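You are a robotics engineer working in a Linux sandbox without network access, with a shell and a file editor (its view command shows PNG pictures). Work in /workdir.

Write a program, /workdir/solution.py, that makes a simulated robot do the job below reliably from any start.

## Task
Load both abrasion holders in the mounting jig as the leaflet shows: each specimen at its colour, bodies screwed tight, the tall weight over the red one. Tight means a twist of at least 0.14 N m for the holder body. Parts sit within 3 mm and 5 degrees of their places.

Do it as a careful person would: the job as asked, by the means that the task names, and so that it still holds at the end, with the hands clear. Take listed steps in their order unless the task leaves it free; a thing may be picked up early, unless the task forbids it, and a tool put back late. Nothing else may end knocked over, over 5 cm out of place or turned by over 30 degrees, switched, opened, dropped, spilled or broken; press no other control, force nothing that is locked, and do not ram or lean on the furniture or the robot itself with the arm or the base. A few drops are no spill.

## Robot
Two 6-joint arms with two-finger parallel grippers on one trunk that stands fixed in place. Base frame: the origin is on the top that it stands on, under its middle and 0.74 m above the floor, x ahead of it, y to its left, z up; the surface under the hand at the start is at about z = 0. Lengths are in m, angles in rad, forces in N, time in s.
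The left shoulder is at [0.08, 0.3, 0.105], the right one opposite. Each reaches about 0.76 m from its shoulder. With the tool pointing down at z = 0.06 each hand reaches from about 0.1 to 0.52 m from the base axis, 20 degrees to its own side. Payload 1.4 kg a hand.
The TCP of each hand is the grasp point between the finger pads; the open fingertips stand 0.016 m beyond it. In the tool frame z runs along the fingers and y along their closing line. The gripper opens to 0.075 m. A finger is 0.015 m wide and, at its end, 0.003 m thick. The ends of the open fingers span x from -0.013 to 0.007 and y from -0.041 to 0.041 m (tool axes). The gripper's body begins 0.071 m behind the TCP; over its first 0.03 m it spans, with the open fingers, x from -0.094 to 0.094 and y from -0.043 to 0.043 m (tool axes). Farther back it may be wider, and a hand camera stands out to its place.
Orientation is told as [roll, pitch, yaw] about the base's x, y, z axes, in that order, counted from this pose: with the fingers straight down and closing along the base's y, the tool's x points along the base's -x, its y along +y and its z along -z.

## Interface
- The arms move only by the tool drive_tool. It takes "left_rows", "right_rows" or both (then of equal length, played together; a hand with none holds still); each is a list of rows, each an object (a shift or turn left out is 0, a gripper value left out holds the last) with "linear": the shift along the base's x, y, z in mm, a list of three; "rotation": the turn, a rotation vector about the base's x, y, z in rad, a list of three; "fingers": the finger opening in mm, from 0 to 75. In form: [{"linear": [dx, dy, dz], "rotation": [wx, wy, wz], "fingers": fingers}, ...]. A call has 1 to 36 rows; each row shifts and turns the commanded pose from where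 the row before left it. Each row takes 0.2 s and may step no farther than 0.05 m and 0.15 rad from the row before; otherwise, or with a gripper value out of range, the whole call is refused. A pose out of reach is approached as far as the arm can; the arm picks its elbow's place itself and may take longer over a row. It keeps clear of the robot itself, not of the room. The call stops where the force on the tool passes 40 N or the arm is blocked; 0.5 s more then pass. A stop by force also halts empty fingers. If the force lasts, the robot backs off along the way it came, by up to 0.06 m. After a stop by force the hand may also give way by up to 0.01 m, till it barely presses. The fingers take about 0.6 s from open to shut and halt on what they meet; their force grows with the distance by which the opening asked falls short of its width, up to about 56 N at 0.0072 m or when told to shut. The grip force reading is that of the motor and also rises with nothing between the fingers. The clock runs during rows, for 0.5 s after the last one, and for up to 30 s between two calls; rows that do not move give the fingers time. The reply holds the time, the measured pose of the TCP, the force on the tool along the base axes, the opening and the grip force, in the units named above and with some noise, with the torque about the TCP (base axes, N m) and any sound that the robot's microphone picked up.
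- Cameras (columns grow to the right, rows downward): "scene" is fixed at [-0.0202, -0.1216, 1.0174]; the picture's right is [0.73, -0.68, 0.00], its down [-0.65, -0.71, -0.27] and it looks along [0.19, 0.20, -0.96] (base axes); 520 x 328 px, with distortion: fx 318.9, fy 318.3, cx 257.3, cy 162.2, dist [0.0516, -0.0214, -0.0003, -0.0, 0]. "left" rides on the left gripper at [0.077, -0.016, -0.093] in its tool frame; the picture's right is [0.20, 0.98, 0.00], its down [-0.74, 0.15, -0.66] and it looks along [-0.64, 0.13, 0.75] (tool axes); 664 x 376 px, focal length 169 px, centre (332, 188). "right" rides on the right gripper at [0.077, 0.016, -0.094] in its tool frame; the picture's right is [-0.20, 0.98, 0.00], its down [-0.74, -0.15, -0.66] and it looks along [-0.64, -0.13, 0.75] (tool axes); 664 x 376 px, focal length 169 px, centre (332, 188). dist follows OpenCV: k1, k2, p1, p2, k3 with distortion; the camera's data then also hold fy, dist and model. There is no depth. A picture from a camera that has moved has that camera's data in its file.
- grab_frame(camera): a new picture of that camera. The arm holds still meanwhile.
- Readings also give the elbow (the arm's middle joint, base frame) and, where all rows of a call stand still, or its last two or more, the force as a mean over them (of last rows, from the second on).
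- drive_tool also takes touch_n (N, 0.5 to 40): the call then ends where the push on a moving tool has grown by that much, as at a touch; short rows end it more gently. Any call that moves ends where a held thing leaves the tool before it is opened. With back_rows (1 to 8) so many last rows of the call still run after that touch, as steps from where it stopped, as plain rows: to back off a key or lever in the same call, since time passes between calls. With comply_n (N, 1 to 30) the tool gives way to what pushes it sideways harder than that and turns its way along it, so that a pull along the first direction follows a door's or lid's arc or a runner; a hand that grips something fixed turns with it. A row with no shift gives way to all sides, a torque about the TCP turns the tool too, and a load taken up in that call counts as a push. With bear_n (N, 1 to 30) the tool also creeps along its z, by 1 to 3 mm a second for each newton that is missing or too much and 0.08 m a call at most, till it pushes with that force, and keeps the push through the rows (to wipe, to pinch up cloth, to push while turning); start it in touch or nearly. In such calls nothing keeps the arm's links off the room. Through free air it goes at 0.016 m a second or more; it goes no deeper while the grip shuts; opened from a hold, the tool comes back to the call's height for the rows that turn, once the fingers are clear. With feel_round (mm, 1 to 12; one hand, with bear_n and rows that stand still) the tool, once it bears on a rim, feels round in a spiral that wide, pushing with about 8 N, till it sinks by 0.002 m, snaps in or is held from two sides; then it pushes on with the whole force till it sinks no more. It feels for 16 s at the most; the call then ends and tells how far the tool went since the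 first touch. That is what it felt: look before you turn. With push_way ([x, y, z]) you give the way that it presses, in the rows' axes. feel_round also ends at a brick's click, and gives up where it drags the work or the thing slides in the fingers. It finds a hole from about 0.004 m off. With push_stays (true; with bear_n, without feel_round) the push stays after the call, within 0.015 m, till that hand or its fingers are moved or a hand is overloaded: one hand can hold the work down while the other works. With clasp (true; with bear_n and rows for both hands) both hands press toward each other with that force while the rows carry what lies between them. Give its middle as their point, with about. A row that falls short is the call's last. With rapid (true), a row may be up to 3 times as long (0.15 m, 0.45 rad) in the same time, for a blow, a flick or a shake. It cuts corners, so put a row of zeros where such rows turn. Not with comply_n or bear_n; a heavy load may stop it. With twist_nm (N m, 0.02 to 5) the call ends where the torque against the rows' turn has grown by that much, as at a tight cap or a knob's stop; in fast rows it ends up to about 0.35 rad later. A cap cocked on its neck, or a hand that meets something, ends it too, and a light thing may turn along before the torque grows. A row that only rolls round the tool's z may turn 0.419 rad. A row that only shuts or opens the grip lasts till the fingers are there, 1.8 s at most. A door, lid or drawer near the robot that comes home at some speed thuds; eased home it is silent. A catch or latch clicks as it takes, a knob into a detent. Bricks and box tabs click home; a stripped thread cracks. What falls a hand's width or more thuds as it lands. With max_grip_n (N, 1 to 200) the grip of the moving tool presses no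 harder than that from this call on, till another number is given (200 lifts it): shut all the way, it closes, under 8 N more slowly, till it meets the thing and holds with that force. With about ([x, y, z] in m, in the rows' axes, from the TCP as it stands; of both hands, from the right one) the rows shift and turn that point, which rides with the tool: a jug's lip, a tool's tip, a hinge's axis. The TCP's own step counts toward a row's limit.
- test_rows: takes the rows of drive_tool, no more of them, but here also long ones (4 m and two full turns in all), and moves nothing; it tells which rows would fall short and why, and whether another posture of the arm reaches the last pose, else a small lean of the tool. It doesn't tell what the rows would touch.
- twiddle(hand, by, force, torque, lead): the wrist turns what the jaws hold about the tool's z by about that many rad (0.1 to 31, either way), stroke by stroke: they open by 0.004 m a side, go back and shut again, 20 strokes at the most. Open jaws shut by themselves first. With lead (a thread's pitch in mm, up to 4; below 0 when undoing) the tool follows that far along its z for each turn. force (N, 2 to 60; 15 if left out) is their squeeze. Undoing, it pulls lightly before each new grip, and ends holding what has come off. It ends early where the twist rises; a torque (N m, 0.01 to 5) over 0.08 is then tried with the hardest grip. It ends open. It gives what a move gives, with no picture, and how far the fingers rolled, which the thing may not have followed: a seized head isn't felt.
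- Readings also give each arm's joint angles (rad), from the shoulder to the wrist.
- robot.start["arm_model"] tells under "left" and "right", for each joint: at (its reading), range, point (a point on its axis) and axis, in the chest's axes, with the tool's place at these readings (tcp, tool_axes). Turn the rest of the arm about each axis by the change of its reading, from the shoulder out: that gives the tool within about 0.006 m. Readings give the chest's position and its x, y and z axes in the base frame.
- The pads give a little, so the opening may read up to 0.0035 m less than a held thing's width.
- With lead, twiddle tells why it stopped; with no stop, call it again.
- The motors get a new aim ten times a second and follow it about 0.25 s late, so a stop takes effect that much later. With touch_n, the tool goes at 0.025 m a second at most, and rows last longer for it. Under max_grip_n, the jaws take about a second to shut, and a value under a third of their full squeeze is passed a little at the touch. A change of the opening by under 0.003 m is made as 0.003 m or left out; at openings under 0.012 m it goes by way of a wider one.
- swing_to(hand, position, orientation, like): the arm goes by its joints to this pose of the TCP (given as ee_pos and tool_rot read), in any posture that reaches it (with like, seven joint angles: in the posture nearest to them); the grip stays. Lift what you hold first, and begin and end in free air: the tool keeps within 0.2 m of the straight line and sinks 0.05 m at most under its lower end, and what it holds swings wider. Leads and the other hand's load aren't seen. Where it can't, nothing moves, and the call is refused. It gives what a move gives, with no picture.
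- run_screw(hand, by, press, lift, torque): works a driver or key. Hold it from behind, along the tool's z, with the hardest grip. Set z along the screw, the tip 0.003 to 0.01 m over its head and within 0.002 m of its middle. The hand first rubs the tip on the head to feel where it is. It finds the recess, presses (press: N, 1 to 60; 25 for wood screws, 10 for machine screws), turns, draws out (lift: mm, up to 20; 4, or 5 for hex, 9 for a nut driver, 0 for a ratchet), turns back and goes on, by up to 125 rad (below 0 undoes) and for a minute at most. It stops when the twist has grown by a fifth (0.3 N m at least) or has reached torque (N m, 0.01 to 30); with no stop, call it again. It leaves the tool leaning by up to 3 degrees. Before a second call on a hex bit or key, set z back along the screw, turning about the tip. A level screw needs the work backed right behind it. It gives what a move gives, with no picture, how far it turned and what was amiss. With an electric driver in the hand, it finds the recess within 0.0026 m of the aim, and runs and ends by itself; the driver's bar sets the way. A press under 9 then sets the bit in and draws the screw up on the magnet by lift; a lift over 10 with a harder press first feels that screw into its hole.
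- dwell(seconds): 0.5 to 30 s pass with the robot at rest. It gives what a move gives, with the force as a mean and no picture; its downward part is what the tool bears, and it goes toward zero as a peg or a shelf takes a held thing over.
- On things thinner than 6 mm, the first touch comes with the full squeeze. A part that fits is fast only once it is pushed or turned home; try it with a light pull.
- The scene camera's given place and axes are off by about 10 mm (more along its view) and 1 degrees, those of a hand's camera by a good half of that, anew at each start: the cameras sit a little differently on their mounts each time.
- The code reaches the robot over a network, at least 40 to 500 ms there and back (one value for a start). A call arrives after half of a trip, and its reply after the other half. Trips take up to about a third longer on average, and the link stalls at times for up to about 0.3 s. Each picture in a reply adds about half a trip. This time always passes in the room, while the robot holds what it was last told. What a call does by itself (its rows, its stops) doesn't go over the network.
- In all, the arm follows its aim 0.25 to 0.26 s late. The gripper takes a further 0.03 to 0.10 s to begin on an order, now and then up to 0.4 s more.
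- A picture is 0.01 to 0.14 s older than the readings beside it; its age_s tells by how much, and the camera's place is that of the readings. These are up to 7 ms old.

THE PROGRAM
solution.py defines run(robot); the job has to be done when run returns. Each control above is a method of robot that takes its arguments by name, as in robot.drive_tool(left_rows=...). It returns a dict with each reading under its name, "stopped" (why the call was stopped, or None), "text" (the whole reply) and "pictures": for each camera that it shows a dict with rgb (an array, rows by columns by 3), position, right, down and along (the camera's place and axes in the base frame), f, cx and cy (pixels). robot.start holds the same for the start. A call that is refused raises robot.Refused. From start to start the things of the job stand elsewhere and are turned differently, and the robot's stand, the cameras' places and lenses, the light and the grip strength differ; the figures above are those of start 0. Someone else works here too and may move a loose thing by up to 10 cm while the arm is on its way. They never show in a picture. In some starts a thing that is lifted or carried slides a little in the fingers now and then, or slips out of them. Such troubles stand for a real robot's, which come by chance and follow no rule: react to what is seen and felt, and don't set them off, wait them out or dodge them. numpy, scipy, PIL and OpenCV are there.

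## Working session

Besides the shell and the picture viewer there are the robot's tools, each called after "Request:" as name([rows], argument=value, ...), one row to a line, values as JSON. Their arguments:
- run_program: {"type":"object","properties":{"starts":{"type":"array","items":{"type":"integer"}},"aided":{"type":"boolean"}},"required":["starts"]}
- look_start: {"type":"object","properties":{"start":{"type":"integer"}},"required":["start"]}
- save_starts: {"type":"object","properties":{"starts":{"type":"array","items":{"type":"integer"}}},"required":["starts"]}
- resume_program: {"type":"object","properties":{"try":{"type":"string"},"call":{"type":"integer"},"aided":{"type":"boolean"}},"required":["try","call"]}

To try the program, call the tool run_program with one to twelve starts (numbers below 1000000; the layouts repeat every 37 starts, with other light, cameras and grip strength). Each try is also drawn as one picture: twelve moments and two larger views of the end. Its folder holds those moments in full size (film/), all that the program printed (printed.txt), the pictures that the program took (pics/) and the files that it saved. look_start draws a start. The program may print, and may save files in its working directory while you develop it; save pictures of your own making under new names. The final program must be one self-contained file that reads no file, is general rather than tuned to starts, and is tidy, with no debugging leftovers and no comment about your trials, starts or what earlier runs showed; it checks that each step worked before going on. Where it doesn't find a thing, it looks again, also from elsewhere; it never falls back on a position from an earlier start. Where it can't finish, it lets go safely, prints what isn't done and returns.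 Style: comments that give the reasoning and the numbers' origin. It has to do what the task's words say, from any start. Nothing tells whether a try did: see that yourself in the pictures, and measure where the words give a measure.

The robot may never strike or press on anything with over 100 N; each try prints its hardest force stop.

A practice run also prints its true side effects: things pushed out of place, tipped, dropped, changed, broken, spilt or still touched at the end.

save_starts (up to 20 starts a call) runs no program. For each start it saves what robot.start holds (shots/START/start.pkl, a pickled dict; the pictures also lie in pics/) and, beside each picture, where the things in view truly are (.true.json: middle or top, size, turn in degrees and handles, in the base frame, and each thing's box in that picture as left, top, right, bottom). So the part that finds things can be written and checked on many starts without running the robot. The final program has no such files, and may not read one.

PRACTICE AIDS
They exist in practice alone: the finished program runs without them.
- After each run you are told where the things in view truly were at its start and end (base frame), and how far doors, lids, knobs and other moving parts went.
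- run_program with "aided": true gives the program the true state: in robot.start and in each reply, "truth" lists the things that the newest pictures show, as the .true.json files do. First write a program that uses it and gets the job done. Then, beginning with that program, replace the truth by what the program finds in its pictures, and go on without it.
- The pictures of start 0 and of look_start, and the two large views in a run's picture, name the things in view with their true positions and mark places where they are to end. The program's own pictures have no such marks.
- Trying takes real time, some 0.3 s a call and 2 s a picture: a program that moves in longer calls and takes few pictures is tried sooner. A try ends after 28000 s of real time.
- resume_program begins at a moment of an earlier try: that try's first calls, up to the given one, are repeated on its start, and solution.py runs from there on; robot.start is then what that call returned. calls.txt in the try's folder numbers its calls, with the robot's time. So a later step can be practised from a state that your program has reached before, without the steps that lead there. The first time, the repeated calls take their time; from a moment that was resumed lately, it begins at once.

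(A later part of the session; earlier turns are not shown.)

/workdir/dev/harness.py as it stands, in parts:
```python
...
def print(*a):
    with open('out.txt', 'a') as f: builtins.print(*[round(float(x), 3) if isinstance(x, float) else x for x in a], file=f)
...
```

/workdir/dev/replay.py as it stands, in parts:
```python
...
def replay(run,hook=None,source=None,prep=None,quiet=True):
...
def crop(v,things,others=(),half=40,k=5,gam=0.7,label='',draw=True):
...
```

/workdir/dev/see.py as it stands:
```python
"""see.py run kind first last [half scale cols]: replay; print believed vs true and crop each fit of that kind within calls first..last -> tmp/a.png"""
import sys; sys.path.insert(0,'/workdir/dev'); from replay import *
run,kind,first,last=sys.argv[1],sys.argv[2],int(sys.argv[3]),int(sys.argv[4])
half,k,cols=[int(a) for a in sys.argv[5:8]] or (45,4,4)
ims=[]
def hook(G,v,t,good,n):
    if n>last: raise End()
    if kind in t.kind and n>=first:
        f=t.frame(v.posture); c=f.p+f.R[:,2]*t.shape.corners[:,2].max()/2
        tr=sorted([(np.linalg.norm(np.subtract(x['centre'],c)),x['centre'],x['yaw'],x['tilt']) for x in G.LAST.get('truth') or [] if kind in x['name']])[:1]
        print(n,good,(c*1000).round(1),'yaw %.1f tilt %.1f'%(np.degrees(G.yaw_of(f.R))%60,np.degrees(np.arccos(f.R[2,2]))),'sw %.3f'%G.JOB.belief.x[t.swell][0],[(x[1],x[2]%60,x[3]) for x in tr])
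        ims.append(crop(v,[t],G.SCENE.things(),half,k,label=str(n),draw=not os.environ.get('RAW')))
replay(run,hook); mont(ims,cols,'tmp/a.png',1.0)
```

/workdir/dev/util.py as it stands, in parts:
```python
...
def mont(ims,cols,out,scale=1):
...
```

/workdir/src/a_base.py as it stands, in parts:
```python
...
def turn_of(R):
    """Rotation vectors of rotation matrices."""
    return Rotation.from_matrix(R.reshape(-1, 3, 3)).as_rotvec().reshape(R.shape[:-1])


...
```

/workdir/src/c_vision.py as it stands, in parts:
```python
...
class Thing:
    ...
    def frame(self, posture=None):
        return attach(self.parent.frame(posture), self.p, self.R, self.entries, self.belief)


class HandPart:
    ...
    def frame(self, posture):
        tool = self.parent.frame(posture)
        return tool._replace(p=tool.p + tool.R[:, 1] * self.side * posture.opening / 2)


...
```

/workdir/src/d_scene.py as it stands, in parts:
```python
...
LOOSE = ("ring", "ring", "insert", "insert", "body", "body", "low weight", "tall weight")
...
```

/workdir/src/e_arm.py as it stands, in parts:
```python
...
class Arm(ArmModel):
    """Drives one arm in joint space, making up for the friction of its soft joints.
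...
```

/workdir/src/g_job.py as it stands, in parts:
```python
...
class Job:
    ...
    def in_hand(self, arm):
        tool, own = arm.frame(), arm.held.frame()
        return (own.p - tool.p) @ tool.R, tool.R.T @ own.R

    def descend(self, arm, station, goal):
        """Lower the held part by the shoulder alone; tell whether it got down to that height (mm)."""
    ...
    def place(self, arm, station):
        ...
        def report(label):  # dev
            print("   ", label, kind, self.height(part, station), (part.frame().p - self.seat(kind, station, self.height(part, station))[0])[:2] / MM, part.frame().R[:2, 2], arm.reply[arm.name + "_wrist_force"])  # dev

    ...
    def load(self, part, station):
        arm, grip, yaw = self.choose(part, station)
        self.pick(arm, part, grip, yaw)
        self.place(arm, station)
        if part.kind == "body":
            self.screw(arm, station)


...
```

View /workdir/tmp/a.png

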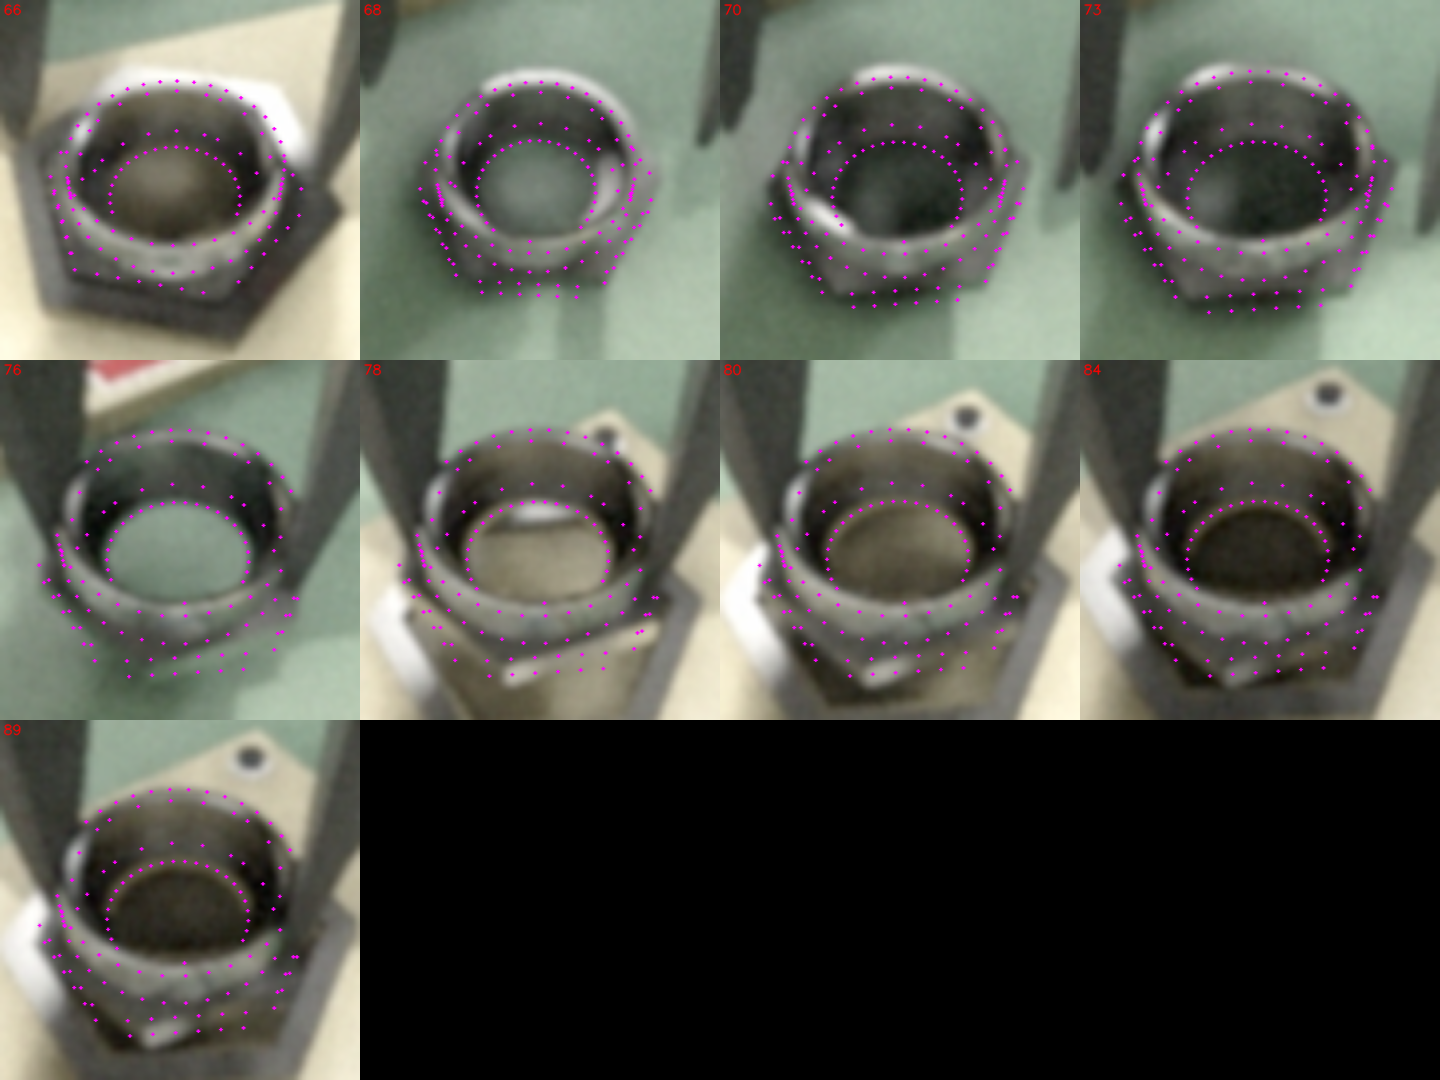

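```bash
cd /workdir && cat > dev/moves.py <<'E'
"""moves.py run name...: print when the truth of those things changes between pictures"""
import sys,pickle,numpy as np
st,log=pickle.load(open('/workdir/runs/%s/log.pkl'%sys.argv[1],'rb'))
known=[]
for i,(n,k,r) in enumerate(log):
    if isinstance(r,dict):
        if r.get('stopped'): print(i+1,'STOP',r['stopped'])
        for a,b in r.items():
            if 'sound' in a or 'heard' in a or 'micro' in a: print(i+1,a,b)
        for t in r.get('truth') or []:
            if any(a in t['name'] for a in sys.argv[2:]):
                key=(t['name'],tuple(t['centre']),t['yaw'],t.get('tilt'))
                if key not in known: known.append(key); print(i+1,*key)
E
for s in 4 5 7; do echo "## $s"; grep "== ck" runs/022_start$s/out.txt | tr '\n' ' '; echo; python dev/moves.py 022_start$s board; done; python dev/moves.py 022_start5 "red spec" spindle | head -40
```

```text
## 4
== ck 40 ('ring', 0) == ck 65 ('ring', 1) == ck 112 ('specimen', 0) == ck 139 ('specimen', 1) == ck 183 ('foam', 0) == ck 206 ('foam', 1) == ck 256 ('insert', 0) == ck 279 ('insert', 1) == ck 302 ('body', 0) == ck 400 ('body', 1) == ck 536 ('spindle', 0) 
1 specimen board (0.411, 0.137, 0.017) -99.0 0
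145 specimen board (0.411, 0.135, 0.017) -98.0 0
146 specimen board (0.412, 0.135, 0.017) -98.0 0
155 specimen board (0.412, 0.134, 0.017) -98.0 0
213 specimen board (0.413, 0.132, 0.017) -98.0 0
219 specimen board (0.414, 0.132, 0.017) -98.0 0
## 5
== ck 40 ('ring', 0) == ck 62 ('ring', 1) == ck 96 ('specimen', 0) == ck 119 ('specimen', 1) == ck 153 ('foam', 0) == ck 177 ('foam', 1) == ck 204 ('insert', 0) == ck 228 ('insert', 1) == ck 259 ('body', 0) == ck 385 ('body', 1) == ck 511 ('spindle', 0) == ck 539 ('spindle', 1) 
1 specimen board (0.379, 0.235, 0.017) -75.0 0
126 specimen board (0.379, 0.234, 0.017) -75.0 0
128 specimen board (0.38, 0.233, 0.017) -74.0 0
135 specimen board (0.381, 0.233, 0.017) -74.0 0
185 specimen board (0.384, 0.235, 0.017) -72.0 0
## 7
== ck 40 ('ring', 0) == ck 70 ('ring', 1) == ck 108 ('specimen', 0) == ck 135 ('specimen', 1) == ck 178 ('foam', 0) == ck 202 ('foam', 1) 
1 specimen board (0.444, 0.12, 0.017) -94.0 0
141 specimen board (0.444, 0.117, 0.017) -93.0 0
147 specimen board (0.444, 0.116, 0.017) -93.0 0
151 specimen board (0.445, 0.117, 0.017) -94.0 0
207 specimen board (0.446, 0.117, 0.017) -94.0 0
208 specimen board (0.447, 0.115, 0.017) -94.0 0
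209 specimen board (0.448, 0.114, 0.017) -94.0 0
238 STOP stopped in row 4 (left hand): the held thing left the tool; the commanded pose is now the measured one
1 holder spindle (0.366, 0.167, 0.058) -75.0 0
1 red specimen disc (0.35, 0.227, 0.021) -75.0 0
1 holder spindle (0.424, 0.183, 0.058) -75.0 0
122 holder spindle (0.367, 0.166, 0.058) -75.0 1
124 holder spindle (0.368, 0.166, 0.058) -75.0 4
125 holder spindle (0.424, 0.183, 0.057) -75.0 0
126 holder spindle (0.368, 0.165, 0.058) -75.0 4
126 holder spindle (0.424, 0.182, 0.057) -75.0 0
127 red specimen disc (0.35, 0.226, 0.021) -75.0 0
128 holder spindle (0.369, 0.164, 0.058) -75.0 4
128 red specimen disc (0.351, 0.225, 0.021) -74.0 0
128 holder spindle (0.425, 0.182, 0.057) -74.0 0
131 holder spindle (0.37, 0.164, 0.058) -76.0 4
132 holder spindle (0.426, 0.182, 0.057) -74.0 0
133 holder spindle (0.426, 0.181, 0.057) -74.0 0
135 holder spindle (0.371, 0.165, 0.058) -77.0 4
135 red specimen disc (0.352, 0.225, 0.021) -74.0 0
136 holder spindle (0.368, 0.165, 0.058) -77.0 0
136 holder spindle (0.427, 0.181, 0.058) -74.0 0
182 holder spindle (0.428, 0.182, 0.058) -74.0 2
183 holder spindle (0.428, 0.183, 0.058) -73.0 3
185 holder spindle (0.374, 0.167, 0.058) -75.0 0
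185 red specimen disc (0.355, 0.226, 0.021) -73.0 0
185 holder spindle (0.433, 0.187, 0.058) -70.0 4
186 holder spindle (0.431, 0.185, 0.058) -70.0 0
521 holder spindle (0.431, 0.185, 0.09) -70.0 1
523 holder spindle (0.347, 0.061, 0.127) -129.0 1
525 holder spindle (0.345, 0.061, 0.123) -130.0 2
527 holder spindle (0.346, 0.06, 0.119) -130.0 1
528 holder spindle (0.345, 0.06, 0.117) -129.0 1
530 holder spindle (0.345, 0.06, 0.116) -129.0 0
532 holder spindle (0.351, 0.055, 0.108) -145.0 2
533 holder spindle (0.353, 0.058, 0.099) -130.0 2
534 holder spindle (0.352, 0.055, 0.094) -144.0 3
537 holder spindle (0.451, 0.067, 0.009) 45.0 88
538 holder spindle (0.481, 0.099, 0.009) 31.0 90
```

```bash
cd /workdir && awk "/'specimen', 1/,/'foam', 0/" runs/022_start5/out.txt | cut -c1-150 | grep -v "fit jig"; awk "/'spindle', 0/,0" runs/022_start5/out.txt | cut -c1-150 | head -12;  awk "/'spindle', 0/,0" runs/022_start4/out.txt | cut -c1-150 | head -12
```

```text
== ck 119 ('specimen', 1)
  choose specimen 1 0.927 ('left', array([0.81, 0.12, 0.24]))
      fit board 0.56 132 1.5 True
      fit specimen 0.67 54 1.5 True
      fit board 0.57 131 1.5 True
      fit specimen 0.66 54 0.7 True
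      settle left [ -5.8   5.1 -11.8  31.2  28.4   3. ]
      settle left [ -5.4   5.1 -11.3  28.8  22.8   6.9]
      settle left [ -5.1   5.6 -10.9  32.7  14.3  11.9]
      settle left [ -5.1   6.7 -10.6  37.8  14.4  10.7]
      settle left [-7.5  8.2 -7.7 49.8 35.9  4.8]
      settle left [-7.2  7.8 -7.3 49.9 33.6 -0.7]
      settle left [-6.7  7.7 -6.5 48.3 30.   1.1]
      settle left [-6.8  7.6 -6.3 47.2 30.8  5.3]
      settle left [-7.   6.4 -6.3 44.5 25.5  7.9]
      settle left [-5.5  7.  -6.3 42.5 14.2  1.1]
      fit board 0.35 130 1.9 True
      fit specimen 0.07 54 1.1 False
   gripped specimen 0.034 0.9
      fit board 0.38 118 3.7 True
      fit specimen 0.18 47 4.0 False
      fit board 0.43 27 5.6 False
      fit specimen 0.21 41 3.6 False
      fit ring 0.39 82 2.9 True
      fit board 0.27 25 3.3 False
      fit specimen 0.16 38 1.4 False
      settle left [ -6.9 -16.   16.6 -71.2  65.1 -10.2]
      settle left [ -6.6  -6.9   2.3 -31.9  55.   -3.6]
      settle left [ -3.1  -3.8   2.2 -15.8  38.3   4.1]
      settle left [-1.8 -2.2  1.9 -7.2 29.3  6.3]
      settle left [  0.7   0.4   1.7   3.6  15.  -54.5]
      settle left [  0.1  -0.1   1.4   1.6  18.3 -41.3]
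      fit specimen 0.13 49 2.7 False
      settle left [ -0.5  -0.2   1.7   2.7  20.9 -40.9]
    dipped specimen 14.528 [0.719 0.123] [-0.018 -0.003] [0.0, 0.4, 2.0]
      fit specimen 0.53 36 3.3 True
    seen specimen 13.811 [-0.132  0.788] [-0.042  0.015] [0.0, 0.4, 2.0]
      fit ring 0.37 105 1.2 True
      fit specimen 0.36 17 0.7 False
    placed specimen 2.053 [ 0. -0.] [ 0.038 -0.049] [-1.1, -1.2, -3.9]
      TRUE blue specimen disc {'centre': [0.341, 0.066, 0.015], 'yaw': -119.0, 'tilt': 0, 'foot_top_z': [0.014, 0.016]}
      TRUE red specimen disc {'centre': [0.352, 0.225, 0.021], 'yaw': -74.0, 'tilt': 0, 'foot_top_z': [0.02, 0.022]}
      TRUE specimen board {'centre': [0.381, 0.233, 0.017], 'yaw': -74.0, 'tilt': 0, 'foot_top_z': [0.0, 0.034]}
== ck 153 ('foam', 0)
== ck 511 ('spindle', 0)
  choose spindle 0 1.719 ('left', array([0.97, 0.75, 0.6 ]))
      fit board 0.24 114 3.4 False
      fit spindle 0.17 78 3.5 True
      fit jig 0.64 16 1.5 False
      fit board 0.23 121 3.4 False
      fit spindle 0.32 66 3.0 True
      settle left [ 0.3  0.8 -3.3  1.5  2.9  2.9]
      settle left [-0.1  0.7 -0.1  2.   8.1  3.2]
      fit jig 0.64 17 0.5 False
      fit board 0.18 121 2.2 False
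      fit spindle 0.13 50 3.1 False
== ck 536 ('spindle', 0)
  choose spindle 0 0.487 ('left', array([0.33, 0.16, 0.24]))
      fit jig 0.68 199 1.0 True
      fit board 0.16 152 1.8 False
      fit spindle 0.12 106 3.8 False
Traceback (most recent call last):
  File "solution.py", line 1615, in run
    _run(LIVE)
    ~~~~^^^^^^
  File "solution.py", line 1552, in run
    checkpoint(job,(part.kind,s)); job.load(part,s); truth(part.kind.split()[0])
                                   ~~~~~~~~^^^^^^^^
```

```bash
cd /workdir && cat > tmp/r.py <<'E'
import sys; sys.path.insert(0,'/workdir/dev'); from replay import *
run,first,last=sys.argv[1],int(sys.argv[2]),int(sys.argv[3])
def prep(G):
    old=G.Arm.call
    def call(s,c,**k):
        r=old(s,c,**k)
        if G.N>last: raise End()
        if G.N>=first:
            t=s.frame(); out=[]
            for sp in G.JOB.scene.spindles:
                f=sp.frame(); out.append(((f.p+f.R[:,2]*.095-t.p)@t.R*1000).round(0))
            print(G.N,s.name,'open %.0f'%(s.posture.opening*1000),out,(t.R[2]).round(2),r[s.name+'_wrist_force'],[x['tilt'] for x in r.get('truth') or [] if 'spindle' in x['name']])
        return r
    G.Arm.call=call
replay(run,prep=prep)
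E
python tmp/r.py 022_start5 119 128 & python tmp/r.py 022_start4 139 146 > tmp/o1; wait; cat tmp/o1;  python tmp/r.py 022_start5 177 185 & python tmp/r.py 022_start7 135 144 > tmp/o1; wait; cat tmp/o1
```

```text
120 left open 50 [array([-69., -29., -32.]), array([-98.,  23., -25.])] [-0.23 -0.   -0.97] [-0.3, -0.4, 2.1] [0, 0]
122 left open 50 [array([-69., -30., -42.]), array([-99.,  22., -34.])] [-0.24  0.   -0.97] [-0.8, -0.3, 2.3] [1, 0]
124 left open 50 [array([-66., -31., -43.]), array([-95.,  21., -35.])] [-0.28 -0.   -0.96] [1.5, 0.5, 9.6] [4, 0]
125 left open 50 [array([-66., -31., -44.]), array([-95.,  21., -36.])] [-0.27 -0.   -0.96] [-5.6, 1.7, 12.7] [4, 0]
126 left open 50 [array([-66., -31., -44.]), array([-94.,  22., -37.])] [-0.27 -0.01 -0.96] [-7.2, 2.3, 15.5] [4, 0]
127 left open 50 [array([-65., -30., -44.]), array([-94.,  22., -37.])] [-0.27 -0.02 -0.96] [-3.7, 2.7, 19.8] [4, 0]
128 left open 50 [array([-65., -31., -46.]), array([-93.,  21., -38.])] [-0.3  -0.01 -0.96] [-4.5, 3.4, 22.0] [4, 0]

140 left open 50 [array([-65., -44., -31.]), array([-105.,   -2.,  -16.])] [-0.34 -0.   -0.94] [-1.5, -1.2, 1.6] [0, 0]
142 left open 50 [array([-68., -44., -37.]), array([-108.,   -1.,  -22.])] [-0.35  0.   -0.94] [-1.9, 0.0, 1.5] [0, 0]
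144 left open 50 [array([-70., -43., -44.]), array([-109.,   -0.,  -29.])] [-0.36 -0.   -0.93] [-0.4, 2.3, 4.7] [4, 0]
145 left open 50 [array([-68., -44., -46.]), array([-107.,   -1.,  -30.])] [-0.37  0.   -0.93] [1.4, 1.1, 6.4] [4, 0]
146 left open 50 [array([-67., -44., -46.]), array([-107.,   -1.,  -30.])] [-0.38  0.   -0.93] [1.9, 1.2, 6.8] [4, 0]

178 left open 50 [array([-41., -81., -44.]), array([-70., -28., -38.])] [-0.23 -0.01 -0.97] [-1.9, 0.0, 1.0] [0, 0]
180 left open 50 [array([-39., -79., -52.]), array([-68., -27., -45.])] [-0.24 -0.   -0.97] [-0.3, 0.9, 1.9] [0, 0]
182 left open 50 [array([-41., -81., -62.]), array([-70., -29., -55.])] [-0.23  0.   -0.97] [0.6, -0.7, 2.5] [0, 2]
183 left open 50 [array([-41., -82., -64.]), array([-70., -30., -57.])] [-0.24  0.01 -0.97] [0.4, -0.9, 2.4] [0, 3]
185 left open 35 [array([-42., -81., -64.]), array([-71., -29., -57.])] [-0.24  0.01 -0.97] [-0.8, -1.0, 1.9] [0, 4]

136 left open 50 [array([-65., -45., -28.]), array([-104.,   -2.,  -13.])] [-0.35  0.   -0.94] [-0.1, -0.6, 1.9] [0, 0]
138 left open 50 [array([-67., -46., -36.]), array([-107.,   -3.,  -21.])] [-0.36  0.   -0.93] [0.4, 0.9, 3.9] [0, 0]
140 left open 50 [array([-69., -45., -42.]), array([-108.,   -2.,  -27.])] [-0.36 -0.   -0.93] [-0.2, 1.0, 4.8] [3, 0]
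141 left open 50 [array([-66., -44., -44.]), array([-105.,   -1.,  -28.])] [-0.39 -0.01 -0.92] [1.0, 1.7, 7.4] [3, 0]
142 left open 50 [array([-66., -44., -44.]), array([-105.,   -1.,  -28.])] [-0.39 -0.01 -0.92] [3.5, 0.3, 8.6] [3, 0]
143 left open 50 [array([-66., -44., -45.]), array([-106.,   -1.,  -28.])] [-0.39 -0.01 -0.92] [3.1, -0.4, 8.8] [3, 0]
144 left open 50 [array([-67., -44., -45.]), array([-106.,   -1.,  -29.])] [-0.39 -0.01 -0.92] [3.6, 0.1, 10.3] [3, 0]
```

```bash
cd /workdir
python - <<'E'
import pickle,numpy as np,glob
from scipy.spatial.transform import Rotation as Ro
for run in sorted(glob.glob('runs/022_*'))+['runs/012_start0','runs/011_start0']:
    try: st,log=pickle.load(open(run+'/log.pkl','rb'))
    except: continue
    for i,(n,k,r) in enumerate(log[:115]):
        if n=='drive_tool' and k.get('max_grip_n')==200:
            h='left' if 'left_rows' in k else 'right'
            if k[h+'_rows'][0].get('fingers')==0:
                p=np.array(r[h+'_ee_pos'])
                def ring(r): 
                    c=[t for t in r.get('truth') or [] if 'ring' in t['name'] and np.linalg.norm(np.subtract(t['centre'],p)[:2])<0.05]
                    return c and (c[0]['yaw'],c[0]['centre'])
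                before=[ring(x[2]) for x in log[i-1:i+3]]
                print(run[5:],i+1,h,'toolyaw %.0f'%np.degrees(r[h+'_tool_rot'][2]),r[h+'_gripper_width'],before)
E
grep -A3 "== ck" runs/022_start9/out.txt | head; python - <<'E'
import pickle,numpy as np
st,log=pickle.load(open('/workdir/runs/022_start9/log.pkl','rb'))
print(log[-1][2]['text'][:1500]); print(len(log[-1][1]['left_rows']))
E
```

```text
022_start1 48 left toolyaw 43 0.0438 [(46.0, [0.287, 0.289, 0.008]), (46.0, [0.286, 0.29, 0.008]), (46.0, [0.284, 0.289, 0.034]), (46.0, [0.284, 0.289, 0.034])]
022_start1 74 left toolyaw -48 0.0441 [(33.0, [0.207, 0.11, 0.008]), (46.0, [0.209, 0.109, 0.008]), (46.0, [0.208, 0.11, 0.035]), (46.0, [0.208, 0.11, 0.035])]
022_start11 48 left toolyaw -34 0.0432 [(158.0, [0.106, 0.17, 0.008]), (174.0, [0.101, 0.174, 0.008]), (174.0, [0.102, 0.174, 0.035]), (174.0, [0.102, 0.173, 0.035])]
022_start3 48 left toolyaw 3 0.0436 [(122.0, [0.416, 0.186, 0.008]), (122.0, [0.416, 0.187, 0.008]), (122.0, [0.416, 0.187, 0.032]), (122.0, [0.416, 0.187, 0.032])]
022_start3 70 left toolyaw -38 0.0436 [(156.0, [0.195, 0.186, 0.008]), (156.0, [0.195, 0.186, 0.008]), (156.0, [0.197, 0.185, 0.039]), (156.0, [0.197, 0.185, 0.039])]
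022_start4 49 left toolyaw 17 0.0437 [(-131.0, [0.375, 0.33, 0.008]), (-131.0, [0.375, 0.329, 0.008]), (-131.0, [0.373, 0.329, 0.034]), (-131.0, [0.373, 0.329, 0.034])]
022_start4 73 left toolyaw -74 0.0437 [(3.0, [0.229, 0.017, 0.008]), (3.0, [0.229, 0.017, 0.008]), (3.0, [0.228, 0.018, 0.035]), (3.0, [0.228, 0.018, 0.035])]
022_start5 48 left toolyaw 24 0.0435 [(39.0, [0.267, 0.421, 0.008]), (39.0, [0.267, 0.421, 0.008]), (39.0, [0.268, 0.422, 0.036]), (39.0, [0.268, 0.422, 0.036])]
022_start5 69 left toolyaw -46 0.0435 [(-32.0, [0.179, 0.156, 0.008]), (-32.0, [0.179, 0.156, 0.008]), (-32.0, [0.179, 0.156, 0.036]), (-32.0, [0.179, 0.156, 0.036])]
022_start6 48 left toolyaw -22 0.0433 [(-5.0, [0.237, 0.162, 0.008]), (-5.0, [0.237, 0.162, 0.008]), (-5.0, [0.237, 0.162, 0.034]), (-5.0, [0.237, 0.162, 0.034])]
022_start7 48 left toolyaw -21 0.049 [(140.0, [0.301, 0.226, 0.008]), (131.0, [0.304, 0.224, 0.008]), (131.0, [0.303, 0.225, 0.033]), (131.0, [0.303, 0.225, 0.033])]
022_start7 78 left toolyaw -79 0.0486 [(15.0, [0.204, -0.211, 0.008]), (16.0, [0.204, -0.21, 0.008]), (16.0, [0.204, -0.209, 0.037]), (16.0, [0.204, -0.209, 0.037])]
== ck 40 ('ring', 0)
  choose ring 0 0.54 ('left', array([0.52, 0.02, 0.  ]))
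Traceback (most recent call last):
  File "solution.py", line 1615, in run
clock: 78.0
left_ee_pos: [0.0438, 0.163, 0.0617]
left_tool_rot: [-0.035, 0.021, -1.126]
left_wrist_force: [2.8, -2.8, 1.6]
left_ft_torque: [0.05, -0.03, -0.07]
left_gripper_width: 0.0619
left_finger_force: 0.0
left_joint angles: [1.518, -0.344, 0.0, 2.363, 1.126, 1.531, 0.393]
left_elbow: [0.0558, 0.3691, 0.3538]
left hand out of reach, approached as far as the arm can: row 20 (row 20: the arm would meet the robot's body; short by 0.016 m and 0.087 rad)
right_ee_pos: [0.1853, -0.456, 0.2313]
right_tool_rot: [0.005, -0.312, -0.911]
right_wrist_force: [2.3, 0.4, -3.3]
right_ft_torque: [-0.07, -0.02, -0.09]
right_gripper_width: 0.0749
right_finger_force: 0.0
right_joint angles: [-0.899, -0.291, 0.0, 1.627, 1.496, 1.569, 0.01]
right_elbow: [0.025, -0.2559, 0.3579]
left joints allow a turn about the tool's z of: [0.349, 0.0]
chest position: [-0.0001, -0.0, 0.105]
chest axes: [[1.0, 0.0, 0.0], [0.0, 1.0, 0.0], [0.0, 0.0, 1.0]]
24
```

View /workdir/runs/022_start9/film.png

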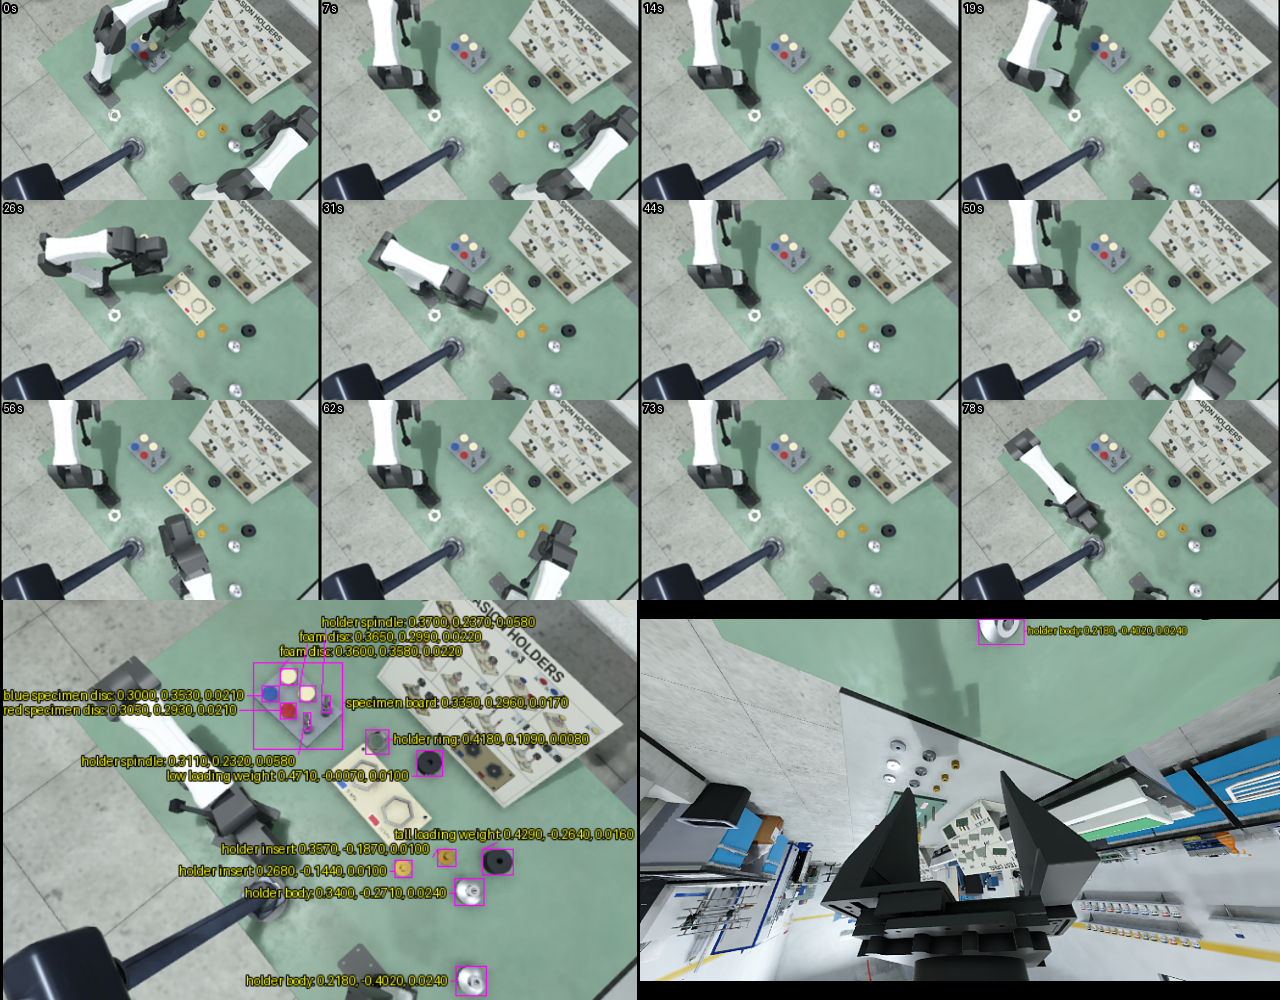

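```bash
cd /workdir && cat > tmp/r.py <<'E'
import sys; sys.path.insert(0,'/workdir/dev'); from replay import *
run=sys.argv[1]
def prep(G):
    oh=G.Job.take_hold; orl=G.Arm.relax; st={}
    def tip(job,arm):
        p,R=job.in_hand(arm); return ((np.array([0,0,.016])-p)@R*1000).round(1)
    def th(job,arm,part):
        f=part.frame(); t=arm.frame(); st['pre']=((t.p+t.R[:,2]*.016-f.p)@t.R@np.diag([1,1,-1.])*1000).round(1); st['w']=arm.posture.opening; oh(job,arm,part); st['a']=tip(job,arm); st['R']=job.in_hand(arm)[1]
    def rl(arm):
        if arm.held:
            p,R=G.JOB.in_hand(arm); t=arm.frame(); f=arm.held.frame(); c=f.p+f.R[:,2]*arm.held.shape.corners[:,2].max()/2
            tr=sorted([(np.linalg.norm(np.subtract(x['centre'],c)),x['centre']) for x in G.LAST.get('truth') or [] if arm.held.kind.split()[0] in x['name']])[:1]
            print(run[4:],arm.name[0],arm.held.kind,'w %.1f'%(st['w']*1000),'tips@grip',st['a'][2],'later',tip(G.JOB,arm)[2],'move',((p-st['p'])*1000).round(1),'rot',G.turn_of(R@st['R'].T).round(2),'z err',tr and round((c[2]-tr[0][1][2])*1000,1))
        orl(arm)
    def th2(job,arm,part): th(job,arm,part); st['p']=job.in_hand(arm)[0]
    G.Job.take_hold=th2; G.Arm.relax=rl
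replay(run,prep=prep)
E
(for s in 3 4 1; do python tmp/r.py 022_start$s; done > tmp/o1 &  for s in 5 7 ; do python tmp/r.py 022_start$s; done > tmp/o2; wait); cat tmp/o1 tmp/o2
```

```text
start3 l ring w 43.6 tips@grip 8.4 later 7.8 move [ 0.4  0.2 -0.5] rot [0.01 0.04 0.02] z err -0.7
start3 l ring w 43.6 tips@grip 9.5 later 8.7 move [ 0.5 -0.  -0.8] rot [-0.    0.05  0.04] z err -0.8
start3 l specimen w 36.7 tips@grip -3.8 later -3.8 move [ 0.2  0.2 -0.1] rot [ 0.01 -0.    0.  ] z err -0.5
start3 l specimen w 37.1 tips@grip -4.0 later -4.1 move [ 0.   0.1 -0.1] rot [ 0.    0.02 -0.  ] z err -0.9
start3 l foam w 34.6 tips@grip -3.1 later -3.1 move [ 0.   0.4 -0. ] rot [ 0.01 -0.03 -0.  ] z err -0.9
start3 l foam w 33.1 tips@grip -3.1 later -2.7 move [-0.5  0.   0.4] rot [ 0.01 -0.05  0.  ] z err -1.9
start3 l insert w 13.7 tips@grip 7.4 later 7.2 move [-0.5  0.3 -0.1] rot [ 0.    0.01 -0.  ] z err -0.2
start3 l insert w 13.7 tips@grip 8.4 later 8.3 move [-0.2  0.1 -0.1] rot [ 0.    0.02 -0.  ] z err -0.2
start3 l body w 23.0 tips@grip 31.3 later 31.3 move [-0.3 -0.   0. ] rot [ 0.01  0.01 -0.  ] z err -0.2
ended with Trouble('no arm can take the body to its place')
start4 l ring w 43.7 tips@grip 9.7 later 10.1 move [0.1 0.1 0.3] rot [-0.01 -0.   -0.  ] z err -0.1
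start4 l ring w 43.7 tips@grip 10.4 later 9.7 move [ 0.6 -0.2 -1. ] rot [0.01 0.01 0.  ] z err -0.3
start4 l specimen w 37.0 tips@grip -1.7 later -1.4 move [-0.2  0.1  0.3] rot [ 0.01  0.   -0.  ] z err -0.4
start4 l specimen w 37.0 tips@grip -1.6 later -2.5 move [-2.2 -0.3 -0.2] rot [ 0.   -0.01 -0.  ] z err -0.1
start4 l foam w 34.4 tips@grip -4.6 later -4.1 move [-0.5  0.2  0.6] rot [ 0.   -0.04 -0.  ] z err -1.1
start4 l foam w 35.5 tips@grip -0.6 later -0.6 move [ 0.  0. -0.] rot [ 0.  0. -0.] z err 0.4
start4 l insert w 13.7 tips@grip 7.7 later 8.2 move [0.1 0.1 0.5] rot [-0.01  0.    0.  ] z err -0.3
start4 l insert w 13.7 tips@grip 8.7 later 8.5 move [-0.   0.3 -0.1] rot [ 0.    0.01 -0.  ] z err -0.5
start4 l body w 22.9 tips@grip 32.7 later 33.0 move [0.2 0.1 0.2] rot [ 0. -0.  0.] z err 0.4
start4 l body w 22.6 tips@grip 31.9 later 32.5 move [ 1.   0.3 -0. ] rot [-0.01  0.   -0.  ] z err -0.2
ended with Trouble("the spindle isn't where it was")
start1 l ring w 43.8 tips@grip 8.9 later 8.5 move [ 0.1  0.1 -0.4] rot [ 0.    0.04 -0.  ] z err -0.3
ended with Trouble("the ring doesn't go into its place")
start5 l ring w 43.5 tips@grip 9.4 later 9.2 move [ 0.   0.2 -0.2] rot [ 0.   -0.01  0.01] z err -0.3
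start5 l ring w 43.5 tips@grip 10.5 later 10.9 move [1.2 0.2 0.3] rot [-0.01  0.06  0.02] z err -1.9
start5 l specimen w 36.7 tips@grip -4.6 later -4.3 move [-0.4 -0.1  0.3] rot [-0.    0.01  0.  ] z err -0.5
start5 l specimen w 33.8 tips@grip 3.7 later 4.3 move [ 1.9 -0.1  0.4] rot [-0.   -0.03 -0.  ] z err 11.8
start5 l foam w 32.5 tips@grip -3.5 later -2.6 move [-0.8 -0.   1. ] rot [-0.   -0.04  0.  ] z err -0.7
start5 l foam w 35.2 tips@grip -2.2 later -1.5 move [0.1 0.2 0.7] rot [ 0.01 -0.03 -0.  ] z err -1.5
start5 l insert w 13.5 tips@grip 7.7 later 8.3 move [0.1 0.2 0.6] rot [-0.01 -0.    0.  ] z err -0.0
start5 r insert w 13.5 tips@grip 10.1 later 9.9 move [-0.1 -0.2 -0.2] rot [-0. -0. -0.] z err -0.6
start5 r body w 22.5 tips@grip 30.6 later 30.4 move [ 0.1 -0.2 -0.3] rot [ 0. -0. -0.] z err -1.0
start5 r body w 23.0 tips@grip 30.1 later 30.2 move [-0.  -0.   0.2] rot [-0.   -0.01  0.  ] z err -0.2
start5 l spindle w 16.5 tips@grip 41.3 later 40.5 move [-1.1 -0.5 -0.1] rot [-0. -0. -0.] z err 1.3
ended with Trouble("the spindle isn't where it was")
start7 l ring w 49.0 tips@grip 8.1 later 6.3 move [-0.9 -0.  -1.7] rot [-0.01  0.04  0.02] z err -0.5
start7 l ring w 48.6 tips@grip 10.0 later 11.7 move [3.2 0.3 0.4] rot [-0.    0.06  0.01] z err -0.4
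start7 l specimen w 37.1 tips@grip -4.7 later -4.2 move [-0.1 -0.   0.5] rot [-0.01  0.    0.  ] z err -0.4
start7 l specimen w 36.2 tips@grip -4.7 later -6.0 move [-2.4 -0.1 -0.5] rot [ 0.  0. -0.] z err 0.2
start7 l foam w 34.6 tips@grip -1.4 later -1.1 move [-0.2  0.2  0.4] rot [ 0.   -0.01  0.  ] z err -0.7
ended with Trouble('the left arm was stopped: stopped in row 4 (left hand): the held thing left the tool; the commanded pose is now the measured one')
```

```bash
cd /workdir && cat > tmp/r.py <<'E'
import sys; sys.path.insert(0,'/workdir/dev'); from replay import *
ims=[]
for run,at in (('022_start7',(47,50,77,80)),('022_start1',(47,50,73,76)),('022_start11',(47,50)),('022_start3',(47,50))):
    def hook(G,v,t,good,n):
        if n>max(at): raise End()
        if t.kind=='ring' and n in at:
            a=v.arm; print(run,n,(G.JOB.belief.x[a.lens]*1000).round(1),(np.sqrt(np.diag(G.JOB.belief.P)[a.lens])*1000).round(1),[('%.2f %.1f'%(f.quality,f.shift)) for f in map(v.fit,v.hand[:2])])
            ims.append(crop(v,[t,*v.hand[:2]],[t],60,3,label=run[4:]+' '+str(n),gam=0.55))
    replay(run,hook)
mont(ims,4,'tmp/a.png',1.0)
E
python tmp/r.py
```

```text
022_start7 47 [ 2.7  3.  -2.1  0.9 10.5  4.1] [0.1 0.2 0.2 0.7 1.  1.5] ['0.74 0.9', '0.64 0.5']
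022_start7 50 [ 2.7  3.  -2.1  0.9 10.4  4.1] [0.1 0.2 0.2 0.7 1.  1.5] ['0.73 0.6', '0.61 0.6']
022_start7 77 [ 2.9  2.9 -2.1  0.8  8.8  4.1] [0.1 0.2 0.2 0.7 1.  1.5] ['0.82 0.6', '0.76 0.8']
022_start7 80 [ 2.9  2.9 -2.1  0.8  8.5  4. ] [0.1 0.2 0.2 0.7 1.  1.5] ['0.68 1.8', '0.72 1.0']

022_start1 47 [ 2.2 -1.9  7.   9.5 11.7  2.5] [0.1 0.2 0.1 0.7 1.  1.4] ['0.82 1.1', '0.49 1.5']
022_start1 50 [ 2.2 -1.9  7.   9.5 11.6  2.5] [0.1 0.2 0.1 0.7 0.9 1.4] ['0.72 0.8', '0.36 1.0']
022_start1 73 [ 2.3 -1.9  7.   9.4 10.6  2.7] [0.1 0.2 0.1 0.7 0.9 1.4] ['0.66 0.4', '0.71 1.7']
022_start1 76 [ 2.3 -1.9  7.   9.4 10.7  2.7] [0.1 0.2 0.1 0.7 0.9 1.4] ['0.57 1.4', '0.55 0.7']

022_start11 47 [-3.4  1.3  7.5 -1.   9.  -5.1] [0.1 0.2 0.1 0.7 0.8 1.3] ['0.74 0.7', '0.73 0.2']
022_start11 50 [-3.4  1.2  7.5 -1.   9.  -5.2] [0.1 0.2 0.1 0.7 0.8 1.3] ['0.60 0.8', '0.61 0.4']

022_start3 47 [ 9.9 -4.  -1.5  2.8  0.3  1.3] [0.1 0.2 0.2 0.7 1.  1.4] ['0.66 0.9', '0.66 0.4']
022_start3 50 [ 9.9 -4.  -1.5  2.9  0.   1.4] [0.1 0.2 0.2 0.7 1.  1.4] ['0.65 0.5', '0.54 0.7']
```

View /workdir/tmp/a.png

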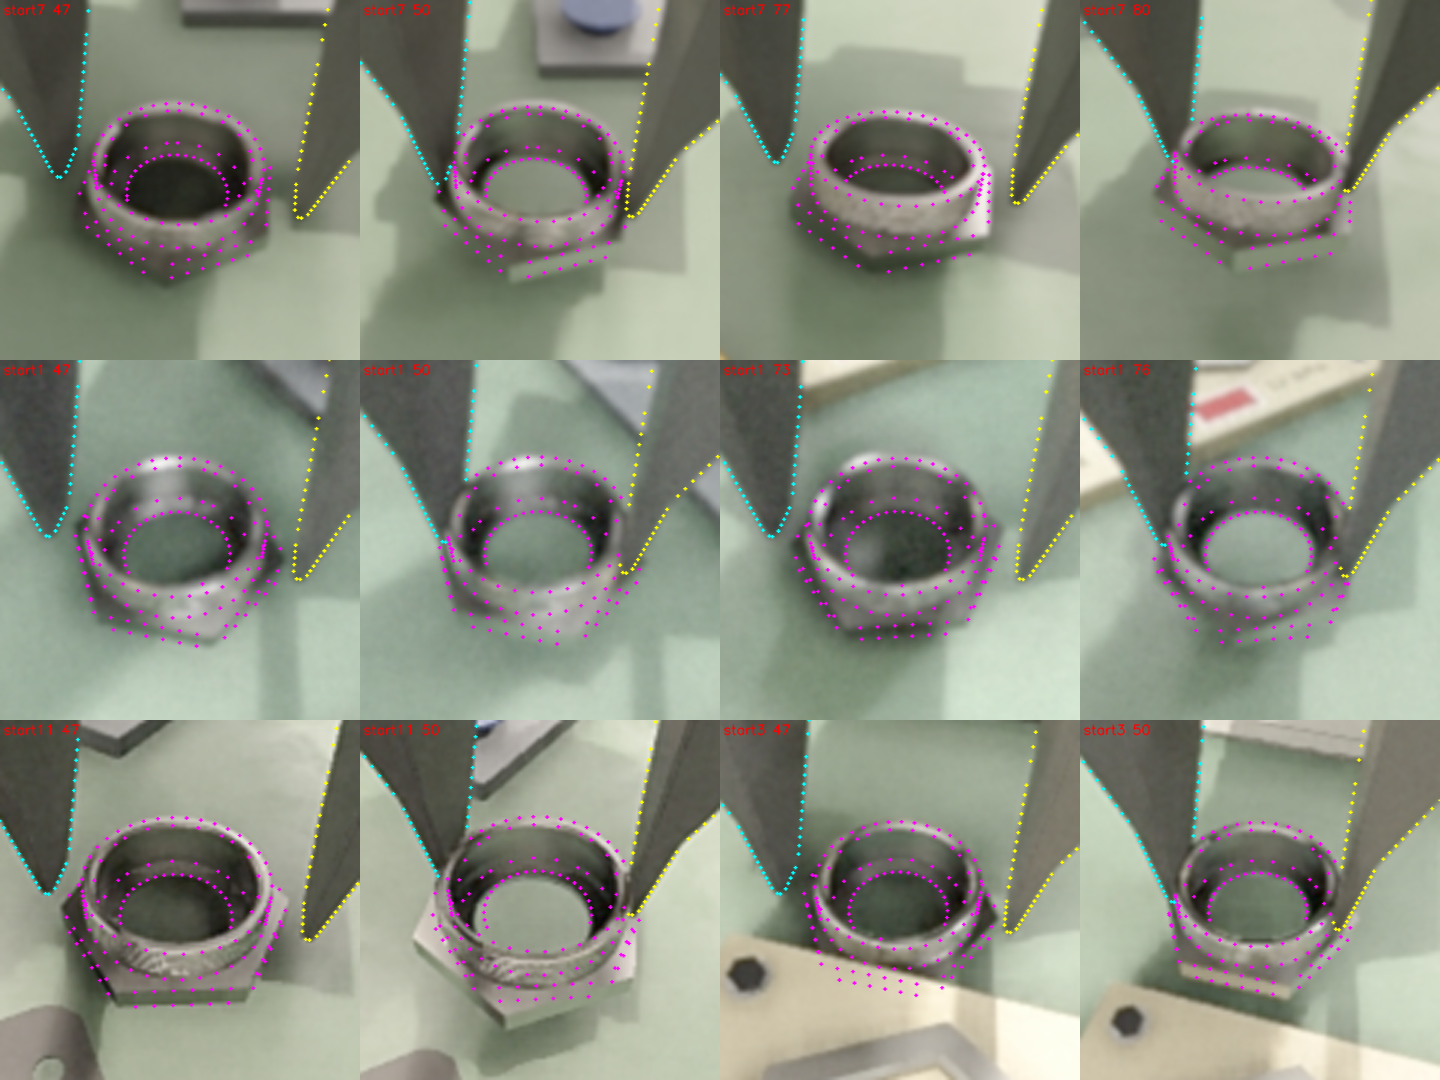

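```bash
cd /workdir
cat > tmp/r.py <<'E'
import sys; sys.path.insert(0,'/workdir/dev'); from replay import *
ims=[]
for run in sys.argv[2:]:
    def hook(G,v,t,good,n):
        if t.kind=='insert': raise End()
        if t.kind in G.DISCS and t.parent.__class__.__name__=='Thing' and t.parent.kind=='ring':
            ims.append(crop(v,[t],[t],42,3,label=run[4:]+' '+str(n),gam=0.8,draw=False))
            pickle.dump(ims,open(sys.argv[1],'wb'))
    replay(run,hook)
E
python tmp/r.py tmp/o1.pkl 022_start3 022_start7 & python tmp/r.py tmp/o2.pkl 022_start4 022_start5; wait; python -c "
import pickle,sys; sys.path.insert(0,'tmp'); from mont import mont
mont(pickle.load(open('tmp/o1.pkl','rb'))+pickle.load(open('tmp/o2.pkl','rb')),5,'tmp/a.png',1.0)"; for s in 3 7 4 5; do grep -B1 "placed specimen\|placed foam" runs/022_start$s/out.txt | grep fit | tr -s ' ' | tr '\n' ';'; echo; done; grep "dipped \(spec\|foam\)" runs/022_start7/out.txt
```

```text
ended with Trouble('the left arm was stopped: stopped in row 4 (left hand): the held thing left the tool; the commanded pose is now the measured one')


 fit specimen 0.72 19 5.2 True; fit specimen 0.78 17 5.3 True; fit ring 0.43 106 0.8 True; fit ring 0.43 106 1.2 True;
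 fit specimen 0.83 17 5.3 True; fit ring 0.34 90 1.1 True; fit ring 0.43 108 1.6 True;
 fit ring 0.37 115 1.4 True; fit specimen 0.38 15 0.8 True; fit foam 0.66 18 1.3 True; fit foam 0.76 16 1.1 True;
 fit specimen 0.72 21 4.7 True; fit specimen 0.36 17 0.7 False; fit ring 0.44 112 1.7 True; fit foam 0.64 17 1.5 True;
    dipped specimen 23.234 [ 0.68  -0.817] [-0.015  0.009] [-3.7, 3.3, 1.8]
    dipped specimen 26.104 [ 1.132 -0.647] [-0.019  0.027] [-6.1, 9.5, 5.4]
    dipped foam 19.967 [ 1.259 -0.58 ] [-0.021  0.015] [-4.4, 3.4, 3.5]
```

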